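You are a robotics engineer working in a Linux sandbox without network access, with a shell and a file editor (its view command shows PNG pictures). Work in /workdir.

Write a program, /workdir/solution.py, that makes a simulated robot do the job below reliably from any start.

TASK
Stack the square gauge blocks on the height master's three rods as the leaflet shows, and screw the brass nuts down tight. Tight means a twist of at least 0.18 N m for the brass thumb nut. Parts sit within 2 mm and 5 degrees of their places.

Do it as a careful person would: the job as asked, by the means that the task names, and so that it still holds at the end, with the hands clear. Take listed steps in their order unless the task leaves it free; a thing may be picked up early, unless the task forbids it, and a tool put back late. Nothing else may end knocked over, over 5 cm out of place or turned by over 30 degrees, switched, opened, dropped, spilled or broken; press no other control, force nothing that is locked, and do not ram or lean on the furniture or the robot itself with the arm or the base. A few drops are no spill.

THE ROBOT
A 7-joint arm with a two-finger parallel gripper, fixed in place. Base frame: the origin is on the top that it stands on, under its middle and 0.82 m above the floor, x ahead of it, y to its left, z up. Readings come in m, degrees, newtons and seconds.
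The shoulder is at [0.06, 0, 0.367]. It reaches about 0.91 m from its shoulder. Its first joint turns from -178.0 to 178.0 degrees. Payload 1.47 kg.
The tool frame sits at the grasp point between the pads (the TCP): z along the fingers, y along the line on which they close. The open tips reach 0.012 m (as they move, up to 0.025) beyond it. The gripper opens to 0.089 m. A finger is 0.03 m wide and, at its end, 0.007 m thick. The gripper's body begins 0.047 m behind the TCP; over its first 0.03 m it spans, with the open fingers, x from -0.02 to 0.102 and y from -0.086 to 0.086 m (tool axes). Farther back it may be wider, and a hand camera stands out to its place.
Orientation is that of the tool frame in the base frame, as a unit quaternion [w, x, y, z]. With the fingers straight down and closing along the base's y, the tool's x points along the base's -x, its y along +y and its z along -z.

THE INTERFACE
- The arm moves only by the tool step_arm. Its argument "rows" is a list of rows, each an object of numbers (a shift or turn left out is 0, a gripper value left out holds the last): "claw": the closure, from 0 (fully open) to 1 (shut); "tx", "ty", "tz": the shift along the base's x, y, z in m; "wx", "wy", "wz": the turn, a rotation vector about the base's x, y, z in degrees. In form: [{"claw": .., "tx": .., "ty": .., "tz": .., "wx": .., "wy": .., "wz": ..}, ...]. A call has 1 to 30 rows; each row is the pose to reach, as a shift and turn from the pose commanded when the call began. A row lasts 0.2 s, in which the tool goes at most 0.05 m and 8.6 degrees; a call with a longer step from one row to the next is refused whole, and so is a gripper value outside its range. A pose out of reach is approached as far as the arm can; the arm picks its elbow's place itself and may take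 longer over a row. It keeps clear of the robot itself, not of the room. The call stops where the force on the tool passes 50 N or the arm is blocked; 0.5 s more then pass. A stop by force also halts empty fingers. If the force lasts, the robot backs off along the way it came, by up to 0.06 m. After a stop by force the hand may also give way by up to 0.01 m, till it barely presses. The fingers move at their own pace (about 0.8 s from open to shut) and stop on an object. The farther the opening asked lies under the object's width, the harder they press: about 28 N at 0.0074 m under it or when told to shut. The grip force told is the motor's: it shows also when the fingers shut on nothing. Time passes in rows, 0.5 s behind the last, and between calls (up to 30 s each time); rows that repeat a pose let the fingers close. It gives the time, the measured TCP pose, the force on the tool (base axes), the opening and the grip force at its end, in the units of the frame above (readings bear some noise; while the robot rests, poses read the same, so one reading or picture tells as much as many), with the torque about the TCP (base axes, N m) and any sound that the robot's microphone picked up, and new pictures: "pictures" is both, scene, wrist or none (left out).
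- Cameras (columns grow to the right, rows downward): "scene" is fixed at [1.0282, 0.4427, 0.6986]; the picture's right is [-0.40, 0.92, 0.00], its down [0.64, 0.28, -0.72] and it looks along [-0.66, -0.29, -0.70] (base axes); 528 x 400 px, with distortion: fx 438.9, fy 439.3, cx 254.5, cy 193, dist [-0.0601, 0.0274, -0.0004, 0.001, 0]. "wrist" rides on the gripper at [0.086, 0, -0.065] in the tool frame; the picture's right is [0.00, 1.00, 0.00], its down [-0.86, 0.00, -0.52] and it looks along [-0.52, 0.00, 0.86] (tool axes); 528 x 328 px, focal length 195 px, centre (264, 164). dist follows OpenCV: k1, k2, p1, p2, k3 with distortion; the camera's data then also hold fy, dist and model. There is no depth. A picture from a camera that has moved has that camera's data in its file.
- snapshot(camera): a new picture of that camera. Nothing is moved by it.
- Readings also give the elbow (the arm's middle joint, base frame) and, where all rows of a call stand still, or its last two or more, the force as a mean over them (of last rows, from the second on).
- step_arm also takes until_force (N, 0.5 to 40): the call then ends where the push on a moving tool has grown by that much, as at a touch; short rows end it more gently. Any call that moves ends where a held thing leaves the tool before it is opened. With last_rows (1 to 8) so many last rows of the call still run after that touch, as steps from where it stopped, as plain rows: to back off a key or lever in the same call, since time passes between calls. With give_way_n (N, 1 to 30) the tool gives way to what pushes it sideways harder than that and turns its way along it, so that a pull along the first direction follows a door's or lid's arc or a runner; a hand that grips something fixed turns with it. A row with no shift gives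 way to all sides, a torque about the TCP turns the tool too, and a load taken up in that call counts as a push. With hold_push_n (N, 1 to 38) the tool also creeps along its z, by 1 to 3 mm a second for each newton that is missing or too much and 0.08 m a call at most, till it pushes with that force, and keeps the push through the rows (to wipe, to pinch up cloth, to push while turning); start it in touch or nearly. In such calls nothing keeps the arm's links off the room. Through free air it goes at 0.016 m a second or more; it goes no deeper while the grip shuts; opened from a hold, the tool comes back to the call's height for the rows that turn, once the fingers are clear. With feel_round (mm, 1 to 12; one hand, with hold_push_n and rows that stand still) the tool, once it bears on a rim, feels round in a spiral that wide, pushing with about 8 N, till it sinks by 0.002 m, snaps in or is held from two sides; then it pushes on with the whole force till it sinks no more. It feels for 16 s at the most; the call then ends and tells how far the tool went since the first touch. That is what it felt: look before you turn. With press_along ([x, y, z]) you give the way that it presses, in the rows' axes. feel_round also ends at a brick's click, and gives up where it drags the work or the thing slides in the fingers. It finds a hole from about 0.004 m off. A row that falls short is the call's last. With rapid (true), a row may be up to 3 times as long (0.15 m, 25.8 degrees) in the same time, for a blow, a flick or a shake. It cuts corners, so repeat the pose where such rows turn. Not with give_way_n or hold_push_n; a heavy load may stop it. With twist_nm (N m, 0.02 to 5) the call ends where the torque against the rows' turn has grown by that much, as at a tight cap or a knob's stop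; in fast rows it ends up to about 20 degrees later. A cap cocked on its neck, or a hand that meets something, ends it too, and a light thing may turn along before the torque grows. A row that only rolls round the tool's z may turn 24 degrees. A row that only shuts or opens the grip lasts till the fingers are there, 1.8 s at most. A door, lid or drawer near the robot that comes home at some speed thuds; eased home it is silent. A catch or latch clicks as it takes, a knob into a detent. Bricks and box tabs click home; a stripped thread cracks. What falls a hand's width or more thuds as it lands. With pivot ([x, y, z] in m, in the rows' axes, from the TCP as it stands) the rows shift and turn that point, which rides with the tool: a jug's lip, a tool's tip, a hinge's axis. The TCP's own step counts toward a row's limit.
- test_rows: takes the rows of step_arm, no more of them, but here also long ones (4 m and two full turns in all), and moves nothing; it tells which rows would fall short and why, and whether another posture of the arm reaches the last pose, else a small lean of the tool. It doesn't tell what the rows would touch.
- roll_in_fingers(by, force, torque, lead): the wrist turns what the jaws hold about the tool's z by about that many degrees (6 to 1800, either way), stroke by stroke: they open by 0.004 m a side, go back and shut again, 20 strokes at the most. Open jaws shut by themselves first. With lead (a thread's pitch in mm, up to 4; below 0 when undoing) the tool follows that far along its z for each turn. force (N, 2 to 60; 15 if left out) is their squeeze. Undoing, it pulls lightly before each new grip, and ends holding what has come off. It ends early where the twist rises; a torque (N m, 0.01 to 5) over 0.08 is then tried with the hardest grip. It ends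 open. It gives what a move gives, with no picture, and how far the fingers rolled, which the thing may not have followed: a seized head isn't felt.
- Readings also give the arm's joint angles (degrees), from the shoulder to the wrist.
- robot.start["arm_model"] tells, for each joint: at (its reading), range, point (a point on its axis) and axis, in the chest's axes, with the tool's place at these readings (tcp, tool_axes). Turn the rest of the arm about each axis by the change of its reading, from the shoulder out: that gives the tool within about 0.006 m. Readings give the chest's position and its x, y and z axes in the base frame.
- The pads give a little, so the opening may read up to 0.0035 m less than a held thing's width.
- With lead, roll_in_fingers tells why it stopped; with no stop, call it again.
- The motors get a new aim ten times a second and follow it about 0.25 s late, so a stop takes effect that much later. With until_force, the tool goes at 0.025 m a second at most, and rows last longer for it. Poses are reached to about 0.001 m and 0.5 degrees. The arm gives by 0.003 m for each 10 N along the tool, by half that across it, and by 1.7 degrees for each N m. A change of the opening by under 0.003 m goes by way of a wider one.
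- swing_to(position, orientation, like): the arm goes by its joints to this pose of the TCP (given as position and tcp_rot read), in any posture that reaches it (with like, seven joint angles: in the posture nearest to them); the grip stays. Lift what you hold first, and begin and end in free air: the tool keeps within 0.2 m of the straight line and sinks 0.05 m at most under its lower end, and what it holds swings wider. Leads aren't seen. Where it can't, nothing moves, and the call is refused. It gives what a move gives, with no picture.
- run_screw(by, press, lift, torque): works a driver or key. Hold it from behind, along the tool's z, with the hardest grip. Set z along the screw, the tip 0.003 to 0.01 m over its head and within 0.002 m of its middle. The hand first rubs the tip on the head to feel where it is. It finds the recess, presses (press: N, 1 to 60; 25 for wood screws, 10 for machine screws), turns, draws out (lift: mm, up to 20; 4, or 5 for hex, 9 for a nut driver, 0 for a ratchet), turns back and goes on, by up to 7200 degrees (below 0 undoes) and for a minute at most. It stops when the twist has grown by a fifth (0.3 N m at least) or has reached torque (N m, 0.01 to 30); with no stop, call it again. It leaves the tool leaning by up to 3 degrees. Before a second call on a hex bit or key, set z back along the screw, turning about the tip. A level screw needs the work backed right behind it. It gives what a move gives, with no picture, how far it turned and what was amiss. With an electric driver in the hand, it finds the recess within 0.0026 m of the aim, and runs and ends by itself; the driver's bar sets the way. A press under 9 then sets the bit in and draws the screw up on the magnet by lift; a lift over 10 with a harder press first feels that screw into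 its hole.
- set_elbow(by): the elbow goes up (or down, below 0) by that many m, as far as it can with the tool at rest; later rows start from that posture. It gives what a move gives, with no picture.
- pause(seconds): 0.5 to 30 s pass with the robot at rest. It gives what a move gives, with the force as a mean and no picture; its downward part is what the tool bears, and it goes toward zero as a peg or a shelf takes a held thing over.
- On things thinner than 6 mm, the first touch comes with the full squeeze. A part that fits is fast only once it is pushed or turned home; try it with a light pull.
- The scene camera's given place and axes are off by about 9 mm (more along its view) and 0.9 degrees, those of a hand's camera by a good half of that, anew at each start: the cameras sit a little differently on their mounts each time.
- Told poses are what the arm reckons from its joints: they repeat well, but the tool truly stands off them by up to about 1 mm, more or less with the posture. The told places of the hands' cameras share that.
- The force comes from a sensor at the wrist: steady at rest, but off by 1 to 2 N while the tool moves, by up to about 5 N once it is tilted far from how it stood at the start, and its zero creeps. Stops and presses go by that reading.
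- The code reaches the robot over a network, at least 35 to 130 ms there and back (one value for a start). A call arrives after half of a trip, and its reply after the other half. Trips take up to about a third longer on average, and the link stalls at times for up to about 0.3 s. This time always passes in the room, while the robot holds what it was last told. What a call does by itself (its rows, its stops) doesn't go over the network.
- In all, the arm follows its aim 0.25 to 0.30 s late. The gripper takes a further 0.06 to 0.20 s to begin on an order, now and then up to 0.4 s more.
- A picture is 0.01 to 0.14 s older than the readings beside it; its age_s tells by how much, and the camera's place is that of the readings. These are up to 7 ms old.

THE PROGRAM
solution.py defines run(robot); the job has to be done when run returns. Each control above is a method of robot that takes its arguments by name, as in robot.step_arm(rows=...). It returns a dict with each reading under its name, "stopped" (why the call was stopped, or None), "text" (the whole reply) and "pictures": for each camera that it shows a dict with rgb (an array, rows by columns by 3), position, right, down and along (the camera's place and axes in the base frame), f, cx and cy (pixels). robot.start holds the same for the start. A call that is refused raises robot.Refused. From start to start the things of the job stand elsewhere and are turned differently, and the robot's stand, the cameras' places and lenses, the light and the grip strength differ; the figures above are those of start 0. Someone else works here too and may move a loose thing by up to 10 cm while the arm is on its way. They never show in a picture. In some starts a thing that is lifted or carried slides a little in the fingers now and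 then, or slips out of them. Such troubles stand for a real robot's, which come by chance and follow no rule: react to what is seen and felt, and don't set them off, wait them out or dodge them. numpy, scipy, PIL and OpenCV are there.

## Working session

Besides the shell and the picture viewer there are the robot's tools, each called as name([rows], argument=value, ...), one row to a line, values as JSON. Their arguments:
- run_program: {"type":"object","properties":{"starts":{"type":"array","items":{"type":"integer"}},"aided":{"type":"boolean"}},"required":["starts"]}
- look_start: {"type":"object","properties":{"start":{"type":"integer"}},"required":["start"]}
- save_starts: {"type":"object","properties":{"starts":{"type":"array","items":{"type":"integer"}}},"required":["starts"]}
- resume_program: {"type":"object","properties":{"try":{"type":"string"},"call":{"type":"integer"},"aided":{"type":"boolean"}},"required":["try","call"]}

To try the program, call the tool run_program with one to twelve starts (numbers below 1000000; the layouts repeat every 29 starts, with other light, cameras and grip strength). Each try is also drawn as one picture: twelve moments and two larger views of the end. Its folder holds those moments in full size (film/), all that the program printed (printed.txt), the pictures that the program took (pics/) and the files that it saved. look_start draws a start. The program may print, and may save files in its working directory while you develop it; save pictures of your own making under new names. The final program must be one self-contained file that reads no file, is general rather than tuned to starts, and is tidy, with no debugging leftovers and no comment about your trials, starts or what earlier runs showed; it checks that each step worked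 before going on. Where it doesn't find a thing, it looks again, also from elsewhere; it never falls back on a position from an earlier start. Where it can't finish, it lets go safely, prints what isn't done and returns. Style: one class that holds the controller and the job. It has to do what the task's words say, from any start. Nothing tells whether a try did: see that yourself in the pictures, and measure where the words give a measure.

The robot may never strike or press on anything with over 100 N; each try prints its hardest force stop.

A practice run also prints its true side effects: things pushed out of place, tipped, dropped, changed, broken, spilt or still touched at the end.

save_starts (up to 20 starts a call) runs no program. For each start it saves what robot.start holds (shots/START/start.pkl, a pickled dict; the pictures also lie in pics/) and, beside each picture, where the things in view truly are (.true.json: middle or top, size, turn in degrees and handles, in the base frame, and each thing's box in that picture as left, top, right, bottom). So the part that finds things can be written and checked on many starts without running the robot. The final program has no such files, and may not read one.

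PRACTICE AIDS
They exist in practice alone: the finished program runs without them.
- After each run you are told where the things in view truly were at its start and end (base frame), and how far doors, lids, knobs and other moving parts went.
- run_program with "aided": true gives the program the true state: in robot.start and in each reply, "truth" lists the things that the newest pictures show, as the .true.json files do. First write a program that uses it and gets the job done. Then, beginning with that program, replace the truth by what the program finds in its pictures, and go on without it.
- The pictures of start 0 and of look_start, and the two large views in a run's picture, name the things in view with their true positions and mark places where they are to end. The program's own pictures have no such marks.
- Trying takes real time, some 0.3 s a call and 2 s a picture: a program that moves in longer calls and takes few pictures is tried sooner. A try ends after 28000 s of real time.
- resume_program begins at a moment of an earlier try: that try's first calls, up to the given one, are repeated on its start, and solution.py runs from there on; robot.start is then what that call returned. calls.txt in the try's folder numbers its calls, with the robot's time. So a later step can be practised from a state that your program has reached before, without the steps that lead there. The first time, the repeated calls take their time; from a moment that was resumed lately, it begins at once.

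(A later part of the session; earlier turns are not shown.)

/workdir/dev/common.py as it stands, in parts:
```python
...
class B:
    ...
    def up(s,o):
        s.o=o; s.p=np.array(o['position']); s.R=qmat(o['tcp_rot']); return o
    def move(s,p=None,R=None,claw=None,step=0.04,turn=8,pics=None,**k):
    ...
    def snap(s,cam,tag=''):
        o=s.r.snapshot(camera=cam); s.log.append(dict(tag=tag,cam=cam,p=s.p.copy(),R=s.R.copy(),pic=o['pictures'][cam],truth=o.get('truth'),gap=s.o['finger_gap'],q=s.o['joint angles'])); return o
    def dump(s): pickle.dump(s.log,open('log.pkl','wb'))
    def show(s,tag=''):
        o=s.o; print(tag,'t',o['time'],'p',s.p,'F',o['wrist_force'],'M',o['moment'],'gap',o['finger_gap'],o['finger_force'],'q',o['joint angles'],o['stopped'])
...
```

```bash
cd /workdir/runs; cat $(ls -d */ | tail -1)printed.txt | cut -c1-330 | sed 's/master base.*carbide block/../'
```

```text
dict_keys(['stopped', 'text', 'time', 'position', 'tcp_rot', 'wrist_force', 'mean force', 'moment', 'finger_gap', 'finger_force', 'joint angles', 'elbow', 'chest position', 'chest axes', 'fingers rolled', 'strokes', 'truth', 'pictures', 'arm_model'])
begin t 129.6 p [0.3975 0.2077 0.1123] F [0.3, 0.1, -0.3] M [-0.04, 0.03, 0.0] gap 0.0 22.2 q [30.7, 12.0, 0.8, 144.6, 0.1, 23.1, -110.8] the jaws are shut, and hold nothing
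   truth [('..', [0.397, 0.207, 0.063], -128.0, 0), ('ass thumb nut', [0.397, 0.207, 0.081], -151.0, 0)]
roll -9.5 t 131.9 p [0.3966 0.2077 0.1058] F [-2.1, 0.9, 4.3] M [-0.1, 0.06, -0.01] gap 0.0377 1.2 q [29.0, 13.2, 2.5, 144.5, -1.4, 22.3, -118.9] None
     real 3.903477668762207
STOPPED stopped in row 1: the held thing left the tool; the commanded pose is now the measured one
grip t 133.7 p [0.4009 0.2136 0.1126] F [-0.6, -0.8, 1.1] M [-0.04, -0.03, 0.01] gap 0.0 22.9 q [28.5, 12.6, 3.2, 144.1, -0.5, 22.3, -119.6] stopped in row 1: the held thing left the tool; the commanded pose is now the measured one
roll 270 t 136.8 p [0.4019 0.2132 0.1124] F [1.9, -1.6, 3.7] M [-0.13, 0.0, 0.03] gap 0.0 22.8 q [75.8, 18.1, -41.0, 141.6, 28.3, 27.6, 129.4] None
     real 10.218668460845947
open t 138.6 p [0.4016 0.2133 0.1122] F [0.4, 0.3, -0.1] M [-0.05, 0.07, 0.0] gap 0.036 0.0 q [76.0, 18.1, -41.1, 141.6, 28.1, 27.6, 129.8] None
roll -270 t 141.7 p [0.4015 0.2137 0.1129] F [-0.1, 0.7, 1.3] M [-0.08, 0.06, 0.0] gap 0.036 0.1 q [25.6, 12.6, 5.9, 144.1, -2.2, 22.2, -118.5] None
     real 15.414259672164917
   truth [('..', [0.397, 0.207, 0.063], -128.0, 0), ('ass thumb nut', [0.397, 0.206, 0.081], -105.0, 1)]
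grip t 143.0 p [0.4017 0.2139 0.1124] F [-0.4, -0.9, 2.3] M [-0.02, 0.09, 0.01] gap 0.0 22.0 q [25.6, 12.7, 5.9, 144.0, -2.2, 22.2, -118.6] None
roll 270 t 146.1 p [0.4024 0.2128 0.1122] F [2.4, -1.2, 3.8] M [-0.13, 0.04, 0.05] gap 0.0 22.4 q [74.3, 17.8, -39.7, 141.6, 27.4, 27.3, 129.9] None
     real 22.55992102622986
open t 147.7 p [0.4019 0.2127 0.112 ] F [0.2, 0.3, 0.0] M [-0.05, 0.03, 0.0] gap 0.036 0.0 q [74.5, 17.8, -39.8, 141.7, 27.1, 27.3, 130.4] None
roll -270 t 150.8 p [0.4005 0.2122 0.1107] F [-1.3, -2.8, 0.7] M [-0.1, 0.07, 0.01] gap 0.0365 1.9 q [23.5, 13.0, 7.7, 144.0, -3.1, 22.5, -118.1] None
     real 28.132863759994507
   truth [('..', [0.398, 0.207, 0.063], -128.0, 0), ('ass thumb nut', [0.397, 0.207, 0.081], -66.0, 3)]
grip t 152.1 p [0.3979 0.2075 0.1085] F [-5.1, -11.3, 2.8] M [-0.34, 0.17, 0.01] gap 0.0257 28.0 q [24.0, 13.0, 7.0, 144.3, -4.3, 22.9, -117.3] None
roll 270 t 155.1 p [0.3974 0.2074 0.1073] F [-6.0, -9.0, 1.1] M [-0.19, 0.22, 0.04] gap 0.0259 27.9 q [72.2, 17.7, -37.9, 142.1, 26.5, 27.5, 129.4] None
     real 36.42862343788147
open t 156.8 p [0.3974 0.2074 0.1073] F [-0.1, 0.2, -0.4] M [-0.03, -0.01, 0.0] gap 0.036 0.1 q [72.2, 17.7, -37.9, 142.1, 26.5, 27.5, 129.2] None
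roll -270 t 159.8 p [0.4    0.2114 0.1088] F [-1.8, -2.5, -0.2] M [-0.14, 0.11, 0.0] gap 0.0365 2.3 q [23.1, 13.2, 8.0, 144.1, -3.6, 22.1, -117.9] None
     real 41.13235688209534
   truth [('..', [0.398, 0.207, 0.063], -128.0, 0), ('ass thumb nut', [0.397, 0.207, 0.081], 160.0, 0)]
grip t 161.1 p [0.3976 0.2069 0.1078] F [-5.1, -11.7, 1.7] M [-0.26, 0.12, -0.01] gap 0.0257 27.8 q [23.4, 13.0, 7.5, 144.5, -4.3, 22.5, -117.1] None
roll 270 t 164.2 p [0.3977 0.2075 0.1064] F [-6.5, -7.9, 0.9] M [-0.28, 0.07, 0.04] gap 0.0259 28.0 q [71.7, 17.9, -37.5, 141.9, 26.2, 27.8, 130.0] None
     real 49.60774087905884
open t 165.6 p [0.3976 0.2074 0.1063] F [0.2, 0.1, 0.0] M [-0.02, 0.03, 0.01] gap 0.036 0.0 q [71.7, 17.9, -37.4, 141.9, 26.2, 27.8, 129.8] None
roll -270 t 168.6 p [0.3996 0.2119 0.1083] F [-3.1, -3.0, 0.1] M [-0.05, 0.14, -0.02] gap 0.0367 2.2 q [21.9, 13.3, 9.1, 144.4, -4.4, 21.6, -117.0] None
     real 54.76214003562927
   truth [('..', [0.398, 0.207, 0.063], -128.0, 0), ('ass thumb nut', [0.397, 0.207, 0.08], 25.0, 0)]
grip t 170.0 p [0.3974 0.2074 0.1074] F [-6.1, -11.7, 2.5] M [-0.3, 0.19, -0.01] gap 0.0257 28.1 q [22.0, 13.3, 8.8, 144.3, -4.8, 22.9, -116.7] None
roll 270 t 173.0 p [0.3974 0.2073 0.1058] F [-6.8, -10.4, 4.4] M [-0.3, 0.23, 0.03] gap 0.0259 28.0 q [72.1, 18.0, -37.6, 142.1, 26.0, 27.4, 130.1] None
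     real 65.08594369888306
open t 174.7 p [0.3974 0.2072 0.1058] F [0.2, 0.5, 0.0] M [-0.08, 0.03, 0.01] gap 0.036 0.0 q [72.0, 18.0, -37.6, 142.1, 25.9, 27.4, 130.0] None
roll -270 t 177.9 p [0.3999 0.2119 0.1072] F [-2.6, -3.5, 0.2] M [-0.11, -0.03, 0.0] gap 0.0367 1.9 q [21.7, 13.6, 9.3, 144.1, -5.1, 21.8, -116.6] None
     real 72.04982042312622
   truth [('..', [0.398, 0.207, 0.063], -128.0, 0), ('ass thumb nut', [0.397, 0.207, 0.08], -110.0, 0)]
grip t 179.3 p [0.3977 0.207  0.1061] F [-6.9, -12.3, 3.7] M [-0.21, 0.11, 0.0] gap 0.0257 28.0 q [21.6, 13.5, 9.1, 144.3, -5.0, 22.5, -116.5] None
roll 270 t 183.1 p [0.3978 0.2078 0.1049] F [-6.9, -8.3, 0.8] M [-0.36, 0.14, 0.03] gap 0.0259 28.0 q [71.1, 18.0, -36.6, 142.0, 25.9, 27.1, 130.2] None
     real 82.91556692123413
open t 184.6 p [0.3978 0.2078 0.1049] F [0.0, 0.4, -0.3] M [-0.06, 0.0, 0.01] gap 0.036 0.0 q [71.1, 18.0, -36.6, 142.0, 25.8, 27.1, 130.1] None
roll -270 t 187.6 p [0.3996 0.2119 0.1066] F [-3.2, -3.2, -0.1] M [-0.08, 0.1, -0.02] gap 0.0367 1.7 q [20.0, 13.8, 10.9, 144.0, -5.1, 21.9, -116.7] None
     real 89.07194447517395
   truth [('..', [0.398, 0.207, 0.063], -128.0, 0), ('ass thumb nut', [0.397, 0.207, 0.079], 114.0, 0)]
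grip t 188.9 p [0.3974 0.2073 0.1057] F [-6.1, -11.4, 2.5] M [-0.33, 0.21, -0.01] gap 0.0257 28.3 q [20.3, 13.6, 10.3, 144.3, -5.9, 22.5, -116.1] None
roll 270 t 192.3 p [0.3977 0.2072 0.1042] F [-7.9, -9.1, 4.1] M [-0.29, 0.13, 0.04] gap 0.0259 28.0 q [70.1, 18.0, -35.8, 142.0, 25.9, 27.1, 130.1] None
     real 100.15751671791077
open t 193.8 p [0.3977 0.2072 0.1042] F [0.1, 0.2, 0.2] M [-0.04, 0.01, 0.0] gap 0.036 0.1 q [70.1, 17.9, -35.8, 142.0, 25.8, 27.0, 130.0] None
roll -270 t 196.8 p [0.3999 0.2117 0.1056] F [-3.0, -2.5, 0.0] M [-0.13, 0.11, -0.02] gap 0.0367 2.2 q [19.8, 13.9, 11.0, 144.2, -6.4, 21.4, -115.7] None
     real 106.25473237037659
   truth [('..', [0.398, 0.207, 0.063], -128.0, 0), ('ass thumb nut', [0.397, 0.207, 0.079], -20.0, 0)]
grip t 198.2 p [0.3978 0.207  0.1047] F [-6.0, -10.8, 2.4] M [-0.26, 0.14, 0.0] gap 0.0257 28.4 q [19.6, 13.8, 10.9, 144.3, -6.4, 22.2, -115.8] None
roll 270 t 201.2 p [0.3975 0.2075 0.1035] F [-5.4, -8.8, 2.7] M [-0.27, 0.21, 0.02] gap 0.0259 27.7 q [70.3, 18.1, -35.8, 142.2, 26.4, 26.5, 129.8] None
     real 116.73713326454163
open t 202.6 p [0.3975 0.2075 0.1035] F [0.5, 0.2, 0.0] M [-0.03, 0.07, 0.0] gap 0.036 0.1 q [70.3, 18.0, -35.8, 142.3, 26.4, 26.4, 129.6] None
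roll -270 t 205.7 p [0.3997 0.2121 0.1046] F [-3.5, -3.2, 0.3] M [-0.15, 0.1, -0.02] gap 0.0367 2.2 q [18.8, 14.3, 11.9, 143.9, -6.3, 21.8, -115.9] None
     real 123.10950207710266
   truth [('..', [0.398, 0.207, 0.063], -128.0, 0), ('ass thumb nut', [0.397, 0.207, 0.079], -171.0, 0)]
grip t 207.0 p [0.3973 0.2072 0.1033] F [-7.9, -9.5, 3.0] M [-0.35, 0.12, -0.01] gap 0.0257 27.9 q [18.9, 14.1, 11.5, 144.3, -6.8, 22.2, -115.4] None
roll 270 t 210.2 p [0.3975 0.2074 0.1025] F [-6.4, -7.8, 0.3] M [-0.21, 0.2, 0.04] gap 0.0257 27.6 q [70.0, 18.3, -35.5, 141.9, 25.9, 26.8, 130.3] None
     real 135.76634669303894
open t 211.8 p [0.3975 0.2074 0.1025] F [0.2, 0.6, -0.1] M [-0.09, 0.03, 0.01] gap 0.036 0.0 q [69.9, 18.3, -35.4, 142.0, 25.9, 26.8, 130.1] None
roll -270 t 214.8 p [0.3999 0.2119 0.104 ] F [-3.0, -2.3, 0.2] M [-0.15, 0.08, -0.03] gap 0.0367 1.7 q [18.2, 14.4, 12.4, 144.0, -6.8, 21.5, -115.5] None
     real 142.11314487457275
   truth [('..', [0.398, 0.207, 0.063], -128.0, 0), ('ass thumb nut', [0.397, 0.207, 0.078], 54.0, 0)]
grip t 216.1 p [0.3973 0.2075 0.1031] F [-6.5, -11.3, 2.6] M [-0.26, 0.1, 0.01] gap 0.0257 28.0 q [18.5, 14.2, 11.9, 144.3, -7.6, 22.0, -114.9] None
roll 270 t 219.2 p [0.3977 0.2076 0.1017] F [-6.2, -8.2, 0.4] M [-0.32, 0.14, 0.03] gap 0.0259 28.1 q [69.6, 18.4, -35.1, 142.0, 26.4, 26.6, 129.8] None
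     real 152.62767910957336
open t 220.9 p [0.3978 0.2075 0.1017] F [0.4, 0.4, 0.2] M [-0.06, 0.06, 0.0] gap 0.036 0.0 q [69.6, 18.4, -35.1, 142.0, 26.4, 26.6, 129.8] None
roll -270 t 223.9 p [0.3996 0.2121 0.1032] F [-2.7, -3.3, 0.6] M [-0.14, 0.07, -0.01] gap 0.0367 1.8 q [18.2, 14.5, 12.4, 144.0, -7.5, 21.3, -115.0] None
     real 158.21609497070312
   truth [('..', [0.398, 0.207, 0.063], -128.0, 0), ('ass thumb nut', [0.397, 0.207, 0.078], -81.0, 0)]
real 159.12420201301575
```

```bash
cd /workdir/dev; cat > e5.py <<'E'
def cl(g): return float(1-g/0.0888)
def run(robot):
    b=B(robot); b.show('begin'); t0=time.time()
    bc=np.array([0.43895,0.26178,0]); by=52.41; u=np.array([np.cos(np.radians(by)),np.sin(np.radians(by)),0]); v=np.cross([0,0,1],u)
    rod=bc-0.068*u
    def tr():
        o=b.snap('wrist');
        print('   truth',[(t['centre'],t['yaw'],t['tilt']) for t in o['truth'] if np.linalg.norm(np.array(t['centre'][:2])-rod[:2])<.02 or 'master' in t['name']])
    def roll(a,dz=0,step=24,hold=0,**kw):
        n=int(np.ceil(abs(a)/step)); rows=[dict(claw=b.claw,wz=-a*(i+1)/n,tz=dz*(i+1)/n) for i in range(n)]
        o=b.up(robot.step_arm(rows=rows+rows[-1:]*hold,**kw)); b.show(f'roll {a}'); return o
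    b.move(claw=cl(0.036)); b.move(b.p+[0,0,0.01]); tr(); b.show(); b.move([0.3974,0.2074,0.1025]); b.show(); roll(-130-b.o['joint angles'][6])
    for i in range(12):
        b.move(claw=1); b.show('grip'); R0=b.R
        o=roll(290,-0.0008,twist_nm=0.08)
        if o['stopped']:
            tr()
            for j in range(12):
                o=roll(3,0,step=3,hold=2); print('      ',o.get('heard'))
                if abs(o['moment'][2])>0.45: break
            tr()
            b.up(robot.pause(seconds=0.5)); b.show('pause')
            b.move(claw=cl(0.036)); b.show('open'); tr()
            o=b.up(robot.roll_in_fingers(by=120,force=15,torque=0.25,lead=1.0)); print(o['text']); print('real',time.time()-t0); tr()
            break
        b.move(claw=cl(0.036)); roll(-290); tr()
    b.dump(); print('real',time.time()-t0)
E
cat common.py e5.py > ../solution.py
```

```text
(no output)
```

resume_program(try="runs/008_start3", call=124, aided=true)

```text
start 3: the program ran to its end; ended at 239 s after 61 calls; force stops 0; side effects: none; picture: runs/011_start3/film.png
truly, at the start (base frame, m): master base middle [0.439, 0.261, 0.07], turned 52.0 degrees; square steel block middle [0.335, 0.156, 0.01], turned 155.0 degrees; square ceramic block middle [0.503, 0.449, 0.008], turned 3.0 degrees; square carbide block middle [0.271, 0.177, 0.005], turned -13.0 degrees; square steel block middle [0.341, 0.39, 0.015], turned -101.0 degrees; square ceramic block middle [0.372, 0.083, 0.013], turned -37.0 degrees; square carbide block middle [0.616, 0.408, 0.008], turned 52.0 degrees; square steel block middle [0.568, 0.372, 0.025], turned -68.0 degrees; square ceramic block middle [0.376, 0.434, 0.018], turned 28.0 degrees; square carbide block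 middle [0.587, 0.49, 0.01], turned 34.0 degrees; brass thumb nut middle [0.225, 0.042, 0.007], turned -163.0 degrees; brass thumb nut middle [0.656, 0.481, 0.007], turned -22.0 degrees; brass thumb nut middle [0.582, 0.269, 0.007], turned -62.0 degrees; leaflet middle [0.178, 0.431, 0.133], turned 45.0 degrees
truly, at the end (base frame, m): master base middle [0.439, 0.261, 0.07], turned 52.0 degrees; square steel block middle [0.398, 0.207, 0.033], turned -128.0 degrees; square ceramic block middle [0.397, 0.207, 0.05], turned -33.0 degrees; square carbide block middle [0.397, 0.207, 0.063], turned -128.0 degrees; square steel block middle [0.341, 0.39, 0.015], turned -101.0 degrees; square ceramic block middle [0.372, 0.083, 0.013], turned -37.0 degrees; square carbide block middle [0.616, 0.408, 0.008], turned 52.0 degrees; square steel block middle [0.568, 0.372, 0.025], turned -68.0 degrees; square ceramic block middle [0.376, 0.434, 0.018], turned 28.0 degrees; square carbide block middle [0.587, 0.49, 0.01], turned 34.0 degrees; brass thumb nut middle [0.225, 0.042, 0.007], turned -163.0 degrees; brass thumb nut middle [0.656, 0.481, 0.007], turned -22.0 degrees; brass thumb nut middle [0.397, 0.207, 0.075], turned -169.0 degrees; leaflet middle [0.178, 0.431, 0.133], turned 45.0 degrees
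.3967 0.2071 0.0967] F [0.2, 0.2, -0.1] M [-0.02, 0.03, 0.07] gap 0.0259 27.9 q [49.2, 15.6, -15.8, 144.2, 12.0, 21.2, -2.2] None
       None
roll 3 t 213.2 p [0.3967 0.2071 0.0967] F [-0.1, 0.6, 0.0] M [-0.09, -0.01, 0.09] gap 0.0259 28.4 q [49.8, 15.7, -16.3, 144.2, 12.4, 21.2, 0.7] None
       None
roll 3 t 214.4 p [0.3967 0.2072 0.0967] F [-0.3, 0.4, 0.2] M [-0.14, -0.01, 0.11] gap 0.0259 27.8 q [50.3, 15.7, -16.8, 144.2, 12.7, 21.2, 3.3] None
       None
roll 3 t 215.6 p [0.3967 0.2072 0.0967] F [0.0, 0.5, 0.3] M [-0.11, 0.05, 0.12] gap 0.0259 28.0 q [50.8, 15.8, -17.2, 144.2, 13.1, 21.2, 5.9] None
       None
roll 3 t 216.8 p [0.3967 0.2072 0.0967] F [0.4, 0.6, 0.1] M [-0.05, 0.07, 0.07] gap 0.0259 28.3 q [51.3, 15.8, -17.7, 144.2, 13.5, 21.3, 8.8] None
       None
roll 3 t 218.1 p [0.3967 0.2072 0.0966] F [0.2, 0.4, -0.1] M [-0.07, -0.02, 0.08] gap 0.0259 28.1 q [51.9, 15.9, -18.2, 144.2, 13.9, 21.3, 11.5] None
       None
roll 3 t 219.3 p [0.3967 0.2072 0.0966] F [-0.1, 0.8, 0.6] M [-0.18, -0.01, 0.11] gap 0.0257 27.8 q [52.4, 15.9, -18.7, 144.2, 14.3, 21.3, 14.1] None
       None
   truth [([0.439, 0.261, 0.07], 52.0, 0), ([0.398, 0.207, 0.033], -128.0, 0), ([0.397, 0.207, 0.05], -33.0, 0), ([0.397, 0.207, 0.063], -128.0, 0), ([0.397, 0.207, 0.075], -167.0, 0)]
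pause t 220.5 p [0.3967 0.2072 0.0966] F [-0.3, 0.4, 1.1] M [-0.15, 0.06, 0.09] gap 0.0257 28.3 q [52.4, 15.9, -18.7, 144.2, 14.3, 21.3, 14.2] None
open t 221.7 p [0.3967 0.2073 0.0966] F [0.5, 0.5, 0.0] M [-0.08, 0.07, -0.01] gap 0.036 0.1 q [52.4, 15.9, -18.7, 144.2, 14.3, 21.3, 14.2] None
   truth [([0.439, 0.261, 0.07], 52.0, 0), ([0.398, 0.207, 0.033], -128.0, 0), ([0.397, 0.207, 0.05], -33.0, 0), ([0.397, 0.207, 0.063], -128.0, 0), ([0.397, 0.207, 0.075], -167.0, 0)]
time: 239.1
position: [0.397, 0.2073, 0.0965]
tcp_rot: [-0.002, 0.974, -0.226, 0.0]
wrist_force: [0.1, 0.4, 0.1]
mean force: [0.18, 0.36, 0.06]
moment: [-0.06, 0.01, 0.0]
finger_gap: 0.0389
finger_force: 0.1
joint angles: [57.2, 16.5, -22.9, 144.0, 17.7, 21.5, 44.6]
elbow: [0.1472, 0.0981, 0.6341]
chest position: [-0.0001, 0.0001, 0.3671]
chest axes: [[1.0, 0.0, 0.0], [0.0, 1.0, 0.0], [0.0, 0.0, 1.0]]
fingers rolled: 59.0
strokes: 2
stopped: the twist at the wrist rose to the torque asked for
real 180.79007625579834
   truth [([0.439, 0.261, 0.07], 52.0, 0), ([0.398, 0.207, 0.033], -128.0, 0), ([0.397, 0.207, 0.05], -33.0, 0), ([0.397, 0.207, 0.063], -128.0, 0), ([0.397, 0.207, 0.075], -169.0, 0)]
real 181.89709043502808
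```

```bash
cd /workdir/runs; cat $(ls -d */ | tail -1)printed.txt | cut -c1-250
```

```text
begin t 129.6 p [0.3975 0.2077 0.1123] F [0.3, 0.1, -0.3] M [-0.04, 0.03, 0.0] gap 0.0 22.2 q [30.7, 12.0, 0.8, 144.6, 0.1, 23.1, -110.8] the jaws are shut, and hold nothing
   truth [([0.439, 0.261, 0.07], 52.0, 0), ([0.398, 0.207, 0.033], -128.0, 0), ([0.397, 0.207, 0.051], -33.0, 0), ([0.397, 0.207, 0.063], -128.0, 0), ([0.397, 0.207, 0.081], -151.0, 0)]
 t 131.7 p [0.3972 0.2074 0.1218] F [0.1, 0.0, 0.0] M [-0.02, 0.01, -0.01] gap 0.036 0.1 q [30.6, 10.2, 0.9, 144.7, 0.1, 24.7, -110.8] None
 t 132.6 p [0.3972 0.2074 0.1031] F [-0.1, 0.1, -0.2] M [-0.02, -0.02, 0.01] gap 0.036 0.1 q [30.4, 13.8, 1.0, 144.4, 0.0, 21.8, -110.7] None
roll -19.299999999999997 t 133.4 p [0.3983 0.2074 0.1032] F [0.3, 0.4, -0.3] M [-0.08, 0.05, 0.01] gap 0.036 0.1 q [26.4, 13.9, 4.7, 144.2, -2.5, 21.9, -128.5] None
grip t 134.9 p [0.3977 0.2073 0.1028] F [-0.2, -0.2, 0.1] M [0.0, 0.0, 0.01] gap 0.0259 27.6 q [26.4, 13.9, 4.7, 144.3, -2.4, 21.9, -128.4] None
roll 290 t 138.1 p [0.3974 0.2078 0.1018] F [-1.6, 0.0, -0.2] M [-0.02, 0.02, 0.02] gap 0.0259 27.3 q [81.5, 21.4, -45.5, 142.2, 35.1, 27.2, 134.7] None
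roll -290 t 142.6 p [0.3976 0.2078 0.102 ] F [0.3, -0.1, 0.0] M [0.01, 0.04, 0.01] gap 0.036 0.0 q [23.8, 14.1, 7.1, 144.3, -4.6, 21.8, -127.0] None
   truth [([0.439, 0.261, 0.07], 52.0, 0), ([0.398, 0.207, 0.033], -128.0, 0), ([0.397, 0.207, 0.051], -33.0, 0), ([0.397, 0.207, 0.063], -128.0, 0), ([0.397, 0.207, 0.08], -80.0, 0)]
grip t 143.9 p [0.3979 0.2073 0.1024] F [-0.1, -1.0, 0.3] M [-0.07, 0.03, 0.02] gap 0.0259 28.2 q [23.9, 14.1, 7.0, 144.3, -4.6, 21.9, -126.8] None
roll 290 t 147.1 p [0.3975 0.2076 0.1014] F [-1.9, 2.6, 0.1] M [-0.01, -0.03, 0.01] gap 0.0259 27.9 q [82.0, 21.6, -45.8, 142.3, 36.5, 26.8, 133.5] None
roll -290 t 151.4 p [0.3974 0.2075 0.1016] F [0.0, -0.1, 0.0] M [0.01, 0.01, 0.0] gap 0.0355 0.1 q [25.9, 14.2, 5.1, 144.2, -2.8, 22.0, -128.3] None
   truth [([0.439, 0.261, 0.07], 52.0, 0), ([0.398, 0.207, 0.033], -128.0, 0), ([0.397, 0.207, 0.051], -33.0, 0), ([0.397, 0.207, 0.063], -128.0, 0), ([0.397, 0.207, 0.079], -11.0, 0)]
grip t 152.7 p [0.3977 0.2075 0.1015] F [0.5, 0.5, 0.1] M [-0.03, 0.03, 0.01] gap 0.0257 28.0 q [26.0, 14.2, 5.1, 144.1, -2.7, 22.0, -128.2] None
roll 290 t 156.8 p [0.3974 0.2078 0.1008] F [-0.8, -0.1, -0.1] M [-0.02, 0.04, -0.01] gap 0.0257 28.2 q [81.5, 21.7, -45.4, 142.1, 35.8, 27.1, 133.8] None
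roll -290 t 161.0 p [0.3975 0.2074 0.101 ] F [0.2, 0.3, -0.2] M [-0.04, 0.03, 0.01] gap 0.036 0.0 q [24.5, 14.2, 6.4, 144.4, -4.4, 21.4, -126.9] None
   truth [([0.439, 0.261, 0.07], 52.0, 0), ([0.398, 0.207, 0.033], -128.0, 0), ([0.397, 0.207, 0.051], -33.0, 0), ([0.397, 0.207, 0.063], -128.0, 0), ([0.397, 0.207, 0.079], 60.0, 0)]
grip t 162.3 p [0.3974 0.2073 0.1011] F [0.2, 0.0, 0.0] M [-0.05, 0.03, 0.03] gap 0.0259 28.2 q [24.6, 14.2, 6.3, 144.4, -4.4, 21.4, -126.9] None
roll 290 t 165.6 p [0.3974 0.2077 0.1001] F [-3.6, -0.3, 0.9] M [0.02, 0.04, 0.03] gap 0.0259 28.1 q [82.5, 22.4, -46.3, 141.9, 36.9, 27.6, 133.5] None
roll -290 t 170.0 p [0.3979 0.2075 0.1001] F [0.2, 0.4, 0.1] M [-0.07, 0.03, 0.0] gap 0.036 0.0 q [25.6, 14.5, 5.4, 144.3, -3.9, 21.4, -127.5] None
   truth [([0.439, 0.261, 0.07], 52.0, 0), ([0.398, 0.207, 0.033], -128.0, 0), ([0.397, 0.207, 0.051], -33.0, 0), ([0.397, 0.207, 0.063], -128.0, 0), ([0.397, 0.207, 0.078], 129.0, 0)]
grip t 171.4 p [0.3977 0.2073 0.1001] F [-0.2, -0.7, 0.2] M [-0.13, 0.04, 0.02] gap 0.0259 28.4 q [25.7, 14.4, 5.3, 144.3, -3.9, 21.5, -127.3] None
roll 290 t 175.0 p [0.3974 0.2081 0.0992] F [-1.5, 0.2, -0.2] M [0.04, 0.07, -0.02] gap 0.0259 27.9 q [81.5, 22.1, -45.2, 142.0, 36.3, 27.0, 133.9] None
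roll -290 t 179.3 p [0.397 0.208 0.099] F [-0.1, 0.3, -0.3] M [-0.04, 0.01, 0.02] gap 0.0355 0.1 q [23.7, 14.7, 7.2, 144.3, -4.9, 21.2, -126.7] None
   truth [([0.439, 0.261, 0.07], 52.0, 0), ([0.398, 0.207, 0.033], -128.0, 0), ([0.397, 0.207, 0.051], -33.0, 0), ([0.397, 0.207, 0.063], -128.0, 0), ([0.397, 0.207, 0.077], -161.0, 0)]
grip t 180.6 p [0.397  0.2075 0.0993] F [-2.5, -0.5, 1.7] M [-0.1, 0.13, 0.03] gap 0.0257 28.1 q [23.7, 14.6, 7.2, 144.4, -4.8, 21.2, -126.7] None
roll 290 t 185.5 p [0.3972 0.2074 0.0986] F [-3.8, 0.0, 0.7] M [-0.08, 0.0, 0.03] gap 0.0257 27.5 q [80.8, 22.0, -44.6, 142.1, 36.4, 26.9, 133.6] None
roll -290 t 190.4 p [0.398  0.2075 0.0986] F [0.0, 0.6, 0.3] M [-0.08, -0.01, 0.0] gap 0.036 0.0 q [23.0, 14.8, 7.7, 144.3, -5.7, 21.0, -125.9] None
   truth [([0.439, 0.261, 0.07], 52.0, 0), ([0.398, 0.207, 0.033], -128.0, 0), ([0.397, 0.207, 0.051], -33.0, 0), ([0.397, 0.207, 0.063], -128.0, 0), ([0.397, 0.207, 0.076], -92.0, 0)]
grip t 191.8 p [0.3978 0.2072 0.0981] F [-0.9, -2.0, 0.3] M [-0.1, 0.0, -0.02] gap 0.0259 27.5 q [23.1, 14.9, 7.6, 144.3, -5.7, 21.1, -125.7] None
roll 290 t 196.6 p [0.3974 0.2079 0.0972] F [-0.9, 2.6, 0.1] M [-0.08, 0.04, 0.03] gap 0.0259 27.5 q [79.8, 21.9, -43.4, 142.3, 36.2, 25.9, 133.7] None
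roll -290 t 201.1 p [0.3981 0.2077 0.0971] F [0.2, 0.4, -0.4] M [-0.06, 0.04, 0.01] gap 0.0355 0.2 q [22.5, 15.1, 8.1, 144.3, -6.0, 20.7, -125.7] None
   truth [([0.439, 0.261, 0.07], 52.0, 0), ([0.398, 0.207, 0.033], -128.0, 0), ([0.397, 0.207, 0.051], -33.0, 0), ([0.397, 0.207, 0.063], -128.0, 0), ([0.397, 0.207, 0.075], -22.0, 0)]
grip t 202.4 p [0.3976 0.2073 0.0969] F [-0.4, -1.3, 0.4] M [-0.08, 0.05, 0.0] gap 0.0259 27.9 q [22.6, 15.1, 8.1, 144.4, -5.9, 20.7, -125.7] None
roll 290 t 204.4 p [0.3968 0.207  0.0967] F [-0.8, 0.0, -0.2] M [-0.07, 0.02, -0.06] gap 0.0259 27.7 q [46.2, 15.4, -13.1, 144.3, 9.9, 21.0, -18.1] stopped in row 6: the torque grew by the amount asked; the commanded pose is now the measured one
   truth [([0.439, 0.261, 0.07], 52.0, 0), ([0.398, 0.207, 0.033], -128.0, 0), ([0.397, 0.207, 0.05], -33.0, 0), ([0.397, 0.207, 0.063], -128.0, 0), ([0.397, 0.207, 0.075], -141.0, 0)]
roll 3 t 205.8 p [0.3968 0.207  0.0967] F [-0.3, -0.1, 0.0] M [-0.01, 0.03, 0.05] gap 0.0259 27.9 q [46.6, 15.4, -13.5, 144.3, 10.2, 21.1, -15.6] None
       None
roll 3 t 207.0 p [0.3968 0.207  0.0967] F [-0.3, 0.5, -0.2] M [-0.08, -0.02, 0.05] gap 0.0259 27.9 q [47.1, 15.5, -14.0, 144.2, 10.6, 21.1, -12.9] None
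       None
roll 3 t 208.2 p [0.3968 0.2071 0.0967] F [0.1, 0.3, -0.4] M [-0.06, 0.04, 0.04] gap 0.0259 28.3 q [47.6, 15.5, -14.4, 144.2, 10.9, 21.1, -10.3] None
       None
roll 3 t 209.5 p [0.3967 0.2071 0.0967] F [0.1, 0.3, -0.4] M [-0.02, 0.03, 0.05] gap 0.0259 27.6 q [48.2, 15.5, -14.9, 144.2, 11.3, 21.1, -7.4] None
       None
roll 3 t 210.7 p [0.3967 0.2071 0.0967] F [-0.1, 0.5, -0.1] M [-0.07, -0.02, 0.08] gap 0.0259 28.1 q [48.7, 15.6, -15.4, 144.2, 11.7, 21.1, -4.8] None
       None
roll 3 t 211.9 p [0.3967 0.2071 0.0967] F [0.2, 0.2, -0.1] M [-0.02, 0.03, 0.07] gap 0.0259 27.9 q [49.2, 15.6, -15.8, 144.2, 12.0, 21.2, -2.2] None
       None
roll 3 t 213.2 p [0.3967 0.2071 0.0967] F [-0.1, 0.6, 0.0] M [-0.09, -0.01, 0.09] gap 0.0259 28.4 q [49.8, 15.7, -16.3, 144.2, 12.4, 21.2, 0.7] None
       None
roll 3 t 214.4 p [0.3967 0.2072 0.0967] F [-0.3, 0.4, 0.2] M [-0.14, -0.01, 0.11] gap 0.0259 27.8 q [50.3, 15.7, -16.8, 144.2, 12.7, 21.2, 3.3] None
       None
roll 3 t 215.6 p [0.3967 0.2072 0.0967] F [0.0, 0.5, 0.3] M [-0.11, 0.05, 0.12] gap 0.0259 28.0 q [50.8, 15.8, -17.2, 144.2, 13.1, 21.2, 5.9] None
       None
roll 3 t 216.8 p [0.3967 0.2072 0.0967] F [0.4, 0.6, 0.1] M [-0.05, 0.07, 0.07] gap 0.0259 28.3 q [51.3, 15.8, -17.7, 144.2, 13.5, 21.3, 8.8] None
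       None
roll 3 t 218.1 p [0.3967 0.2072 0.0966] F [0.2, 0.4, -0.1] M [-0.07, -0.02, 0.08] gap 0.0259 28.1 q [51.9, 15.9, -18.2, 144.2, 13.9, 21.3, 11.5] None
       None
roll 3 t 219.3 p [0.3967 0.2072 0.0966] F [-0.1, 0.8, 0.6] M [-0.18, -0.01, 0.11] gap 0.0257 27.8 q [52.4, 15.9, -18.7, 144.2, 14.3, 21.3, 14.1] None
       None
   truth [([0.439, 0.261, 0.07], 52.0, 0), ([0.398, 0.207, 0.033], -128.0, 0), ([0.397, 0.207, 0.05], -33.0, 0), ([0.397, 0.207, 0.063], -128.0, 0), ([0.397, 0.207, 0.075], -167.0, 0)]
pause t 220.5 p [0.3967 0.2072 0.0966] F [-0.3, 0.4, 1.1] M [-0.15, 0.06, 0.09] gap 0.0257 28.3 q [52.4, 15.9, -18.7, 144.2, 14.3, 21.3, 14.2] None
open t 221.7 p [0.3967 0.2073 0.0966] F [0.5, 0.5, 0.0] M [-0.08, 0.07, -0.01] gap 0.036 0.1 q [52.4, 15.9, -18.7, 144.2, 14.3, 21.3, 14.2] None
   truth [([0.439, 0.261, 0.07], 52.0, 0), ([0.398, 0.207, 0.033], -128.0, 0), ([0.397, 0.207, 0.05], -33.0, 0), ([0.397, 0.207, 0.063], -128.0, 0), ([0.397, 0.207, 0.075], -167.0, 0)]
time: 239.1
position: [0.397, 0.2073, 0.0965]
tcp_rot: [-0.002, 0.974, -0.226, 0.0]
wrist_force: [0.1, 0.4, 0.1]
mean force: [0.18, 0.36, 0.06]
moment: [-0.06, 0.01, 0.0]
finger_gap: 0.0389
finger_force: 0.1
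joint angles: [57.2, 16.5, -22.9, 144.0, 17.7, 21.5, 44.6]
elbow: [0.1472, 0.0981, 0.6341]
chest position: [-0.0001, 0.0001, 0.3671]
chest axes: [[1.0, 0.0, 0.0], [0.0, 1.0, 0.0], [0.0, 0.0, 1.0]]
fingers rolled: 59.0
strokes: 2
stopped: the twist at the wrist rose to the torque asked for
real 180.79007625579834
   truth [([0.439, 0.261, 0.07], 52.0, 0), ([0.398, 0.207, 0.033], -128.0, 0), ([0.397, 0.207, 0.05], -33.0, 0), ([0.397, 0.207, 0.063], -128.0, 0), ([0.397, 0.207, 0.075], -169.0, 0)]
real 181.89709043502808
```

```bash
cd /workdir/dev; grep -n "" ../runs/011_start3/calls.txt | sed -n '160,170p' | tr '\n' ';'; cat > e6.py <<'E'
def cl(g): return float(1-g/0.0888)
def run(robot):
    b=B(robot); b.show('begin'); t0=time.time(); b.claw=1
    def tr():
        o=b.snap('wrist');
        print('   truth',[(t['centre'][2],t['yaw']) for t in o['truth'] if np.linalg.norm(np.array(t['centre'][:2])-[.397,.207])<.02 or 'master' in t['name']])
    def roll(a,dz=0,step=24,hold=0,**kw):
        n=int(np.ceil(abs(a)/step)); rows=[dict(claw=b.claw,wz=-a*(i+1)/n,tz=dz*(i+1)/n) for i in range(n)]
        R0=b.R; o=b.up(robot.step_arm(rows=rows+rows[-1:]*hold,**kw))
        print(f'roll {a} step {step} {kw}: went {-Rot.from_matrix(b.R@R0.T).as_rotvec(degrees=True)[2]:.1f} Mz',o['moment'][2],'F',o['wrist_force'],o['finger_gap'],o['finger_force'],(o['stopped'] or '')[:50],o.get('heard')); return o
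    def reset():
        b.move(claw=cl(0.036)); roll(-100-b.o['joint angles'][6]); b.move(claw=1)
    tr()
    if b.o['joint angles'][6]>-60: reset()
    for i in range(10):
        o=roll(200,-0.0005,twist_nm=0.08); tr()
        if o['stopped']: break
        reset()
    for tq in [0.1,0.15,0.2,0.25,0.3,0.4]:
        reset(); roll(120,step=4,twist_nm=tq); tr()
    for tq in [0.25,0.35]:
        reset(); o=b.up(robot.roll_in_fingers(by=120,force=30,torque=tq,lead=1.0)); print('RIF',tq,o['fingers rolled'],o['strokes'],o['stopped'],o.get('heard')); tr(); b.claw=cl(0.038)
    b.move(claw=cl(0.036)); roll(60-b.o['joint angles'][6])
    for tq in [0.05,0.1,0.15,0.2,0.25,0.3]:
        b.move(claw=cl(0.036)); b.move(claw=1); roll(-20,step=2,twist_nm=tq); tr()
    print('real',time.time()-t0)
E
cat common.py e6.py > ../solution.py
```

```text
160:160 191.8 s step_arm;161:161 196.6 s step_arm;162:162 197.8 s step_arm;163:163 201.1 s step_arm;164:164 201.1 s snapshot;165:165 202.4 s step_arm;166:166 204.4 s step_arm;167:167 204.5 s snapshot;168:168 205.8 s step_arm;169:169 207.0 s step_arm;170:170 208.2 s step_arm;
```

```bash
cd /workdir; ls; ls runs; cat dev/common.py; cat dev/e6.py
```

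```text
dev
pics
runs
shots
solution.py
start0
v
003_start4
004_start3
005_start3
006_start28
006_start3
006_start4
006_start5
007_start3
008_start3
009_start3
010_start3
011_start3
import numpy as np, cv2, pickle, os, time
from scipy.spatial.transform import Rotation as Rot
np.set_printoptions(precision=4,suppress=True,linewidth=200)
def qmat(q): return Rot.from_quat([q[1],q[2],q[3],q[0]]).as_matrix()
def down(yaw,tilt=0.):
    """tool x points along heading yaw (deg); tilt>0 leans fingers toward tool +x"""
    a=np.radians(yaw); x=np.array([np.cos(a),np.sin(a),0]); z=np.array([0,0,-1.]); y=np.cross(z,x)
    return np.c_[x,y,z]@Rot.from_euler('y',tilt,degrees=True).as_matrix()
class B:
    def __init__(s,robot):
        s.r=robot; s.up(robot.start); s.log=[]; s.claw=None
    def up(s,o):
        s.o=o; s.p=np.array(o['position']); s.R=qmat(o['tcp_rot']); return o
    def move(s,p=None,R=None,claw=None,step=0.04,turn=8,pics=None,**k):
        p=s.p if p is None else np.array(p,float); R=s.R if R is None else R
        claw=s.claw=s.claw if claw is None else claw
        while True:
            d=p-s.p; w=Rot.from_matrix(R@s.R.T).as_rotvec(degrees=True)
            n=int(max(1,np.ceil(np.linalg.norm(d)/step),np.ceil(np.linalg.norm(w)/turn)))
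            rows=[]
            for i in range(1,min(n,30)+1):
                f=i/n; r=dict(zip(['tx','ty','tz','wx','wy','wz'],map(float,np.r_[d*f,w*f])))
                if claw is not None: r['claw']=claw
                rows.append(r)
            kk=dict(k)
            if pics and n<=30: kk['pictures']=pics
            o=s.up(s.r.step_arm(rows=rows,**kk))
            if n<=30 or o['stopped']: break
        if o['stopped']: print('STOPPED',o['stopped'])
        return o
    def swing(s,p,R,like=None):
        q=Rot.from_matrix(R).as_quat(); k={} if like is None else dict(like=list(map(float,like)))
        return s.up(s.r.swing_to(position=list(map(float,p)),orientation=[float(q[3]),*map(float,q[:3])],**k))
    def snap(s,cam,tag=''):
        o=s.r.snapshot(camera=cam); s.log.append(dict(tag=tag,cam=cam,p=s.p.copy(),R=s.R.copy(),pic=o['pictures'][cam],truth=o.get('truth'),gap=s.o['finger_gap'],q=s.o['joint angles'])); return o
    def dump(s): pickle.dump(s.log,open('log.pkl','wb'))
    def show(s,tag=''):
        o=s.o; print(tag,'t',o['time'],'p',s.p,'F',o['wrist_force'],'M',o['moment'],'gap',o['finger_gap'],o['finger_force'],'q',o['joint angles'],o['stopped'])
class Kin:
    def __init__(s,start):
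        m=start['arm_model']; s.at=np.array(m['at']); s.lo,s.hi=np.array(m['range']).T
        c=np.array(start['chest position'])
        s.pt=np.array(m['point'])+c; s.ax=np.array(m['axis']); s.ax/=np.linalg.norm(s.ax,axis=1)[:,None]
        s.p0=np.array(m['tcp'])+c; s.R0=Rot.from_matrix(np.array(m['tool_axes']).T).as_matrix()
        s.K=[np.array([[0,-a[2],a[1]],[a[2],0,-a[0]],[-a[1],a[0],0]]) for a in s.ax]
    def fk(s,q):
        R=np.eye(3); t=np.zeros(3); pts=[]; axs=[]
        for i,a in enumerate(np.radians(np.asarray(q)-s.at)):
            pts.append(R@s.pt[i]+t); axs.append(R@s.ax[i])
            K=s.K[i]; Q=np.eye(3)+np.sin(a)*K+(1-np.cos(a))*K@K
            t=t+R@(s.pt[i]-Q@s.pt[i]); R=R@Q
        return R@s.p0+t,R@s.R0,np.array(pts),np.array(axs)
    def ik(s,p,R,q=None):
        if q is None:
            az=np.degrees(np.arctan2(p[1],p[0]-.06)); yaw=np.degrees(np.arctan2(R[1,0],R[0,0]))
            q=np.array([az,20,0,90,0,70,(az-yaw+180)%360-180.])
        q=np.array(q,float); fr=[0,1,3,4,5,6]
        for _ in range(60):
            P,Q,pts,axs=s.fk(q)
            e=np.r_[p-P,0.3*Rot.from_matrix(R@Q.T).as_rotvec()]
            if np.linalg.norm(e)<1e-4: break
            J=np.c_[np.cross(axs,P-pts),0.3*axs].T[:,fr]
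            d=np.degrees(J.T@np.linalg.solve(J@J.T+1e-4*np.eye(6),e)); q[fr]+=d*min(1,20/np.abs(d).max())
        else: return None
        q[6]=(q[6]+180)%360-180
        return q
def go(b,k,p,R,claw=None):
    """joint-space path as rows"""
    p=np.array(p,float); q0=np.array(b.o['joint angles']); q1=k.ik(p,R); assert q1 is not None
    if abs(q0[2])>15:
        t=time.time(); o=b.swing(p,R,q1); print('swing',time.time()-t,o['text']); return o
    P0=k.fk(q0); N=200; path=[k.fk(q0+(q1-q0)*i/N)[:2] for i in range(N+1)]
    way=[]; last=(b.p,b.R)
    for i in range(1,N+1):
        if i==N: way.append((p,R)); break
        a,Q=path[i+1]
        if np.linalg.norm(a-last[0])>0.046 or np.degrees(Rot.from_matrix(Q@last[1].T).magnitude())>8: last=path[i]; way.append(last)
    while way:
        rows=[]
        for a,Q in way[:20]:
            r=dict(zip(['tx','ty','tz','wx','wy','wz'],map(float,np.r_[a-b.p,Rot.from_matrix(Q@b.R.T).as_rotvec(degrees=True)])))
            if claw is not None: r['claw']=claw
            rows.append(r)
        way=way[20:]; o=b.up(b.r.step_arm(rows=rows))
        if o['stopped']: print('STOP',o['stopped']); break
    print('go err',(b.p-p)*1000,np.degrees(Rot.from_matrix(R@b.R.T).magnitude()),q1.round(),o['joint angles'])
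    return o
def cl(g): return float(1-g/0.0888)
def run(robot):
    b=B(robot); b.show('begin'); t0=time.time(); b.claw=1
    def tr():
        o=b.snap('wrist');
        print('   truth',[(t['centre'][2],t['yaw']) for t in o['truth'] if np.linalg.norm(np.array(t['centre'][:2])-[.397,.207])<.02 or 'master' in t['name']])
    def roll(a,dz=0,step=24,hold=0,**kw):
        n=int(np.ceil(abs(a)/step)); rows=[dict(claw=b.claw,wz=-a*(i+1)/n,tz=dz*(i+1)/n) for i in range(n)]
        R0=b.R; o=b.up(robot.step_arm(rows=rows+rows[-1:]*hold,**kw))
        print(f'roll {a} step {step} {kw}: went {-Rot.from_matrix(b.R@R0.T).as_rotvec(degrees=True)[2]:.1f} Mz',o['moment'][2],'F',o['wrist_force'],o['finger_gap'],o['finger_force'],(o['stopped'] or '')[:50],o.get('heard')); return o
    def reset():
        b.move(claw=cl(0.036)); roll(-100-b.o['joint angles'][6]); b.move(claw=1)
    tr()
    if b.o['joint angles'][6]>-60: reset()
    for i in range(10):
        o=roll(200,-0.0005,twist_nm=0.08); tr()
        if o['stopped']: break
        reset()
    for tq in [0.1,0.15,0.2,0.25,0.3,0.4]:
        reset(); roll(120,step=4,twist_nm=tq); tr()
    for tq in [0.25,0.35]:
        reset(); o=b.up(robot.roll_in_fingers(by=120,force=30,torque=tq,lead=1.0)); print('RIF',tq,o['fingers rolled'],o['strokes'],o['stopped'],o.get('heard')); tr(); b.claw=cl(0.038)
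    b.move(claw=cl(0.036)); roll(60-b.o['joint angles'][6])
    for tq in [0.05,0.1,0.15,0.2,0.25,0.3]:
        b.move(claw=cl(0.036)); b.move(claw=1); roll(-20,step=2,twist_nm=tq); tr()
    print('real',time.time()-t0)
```

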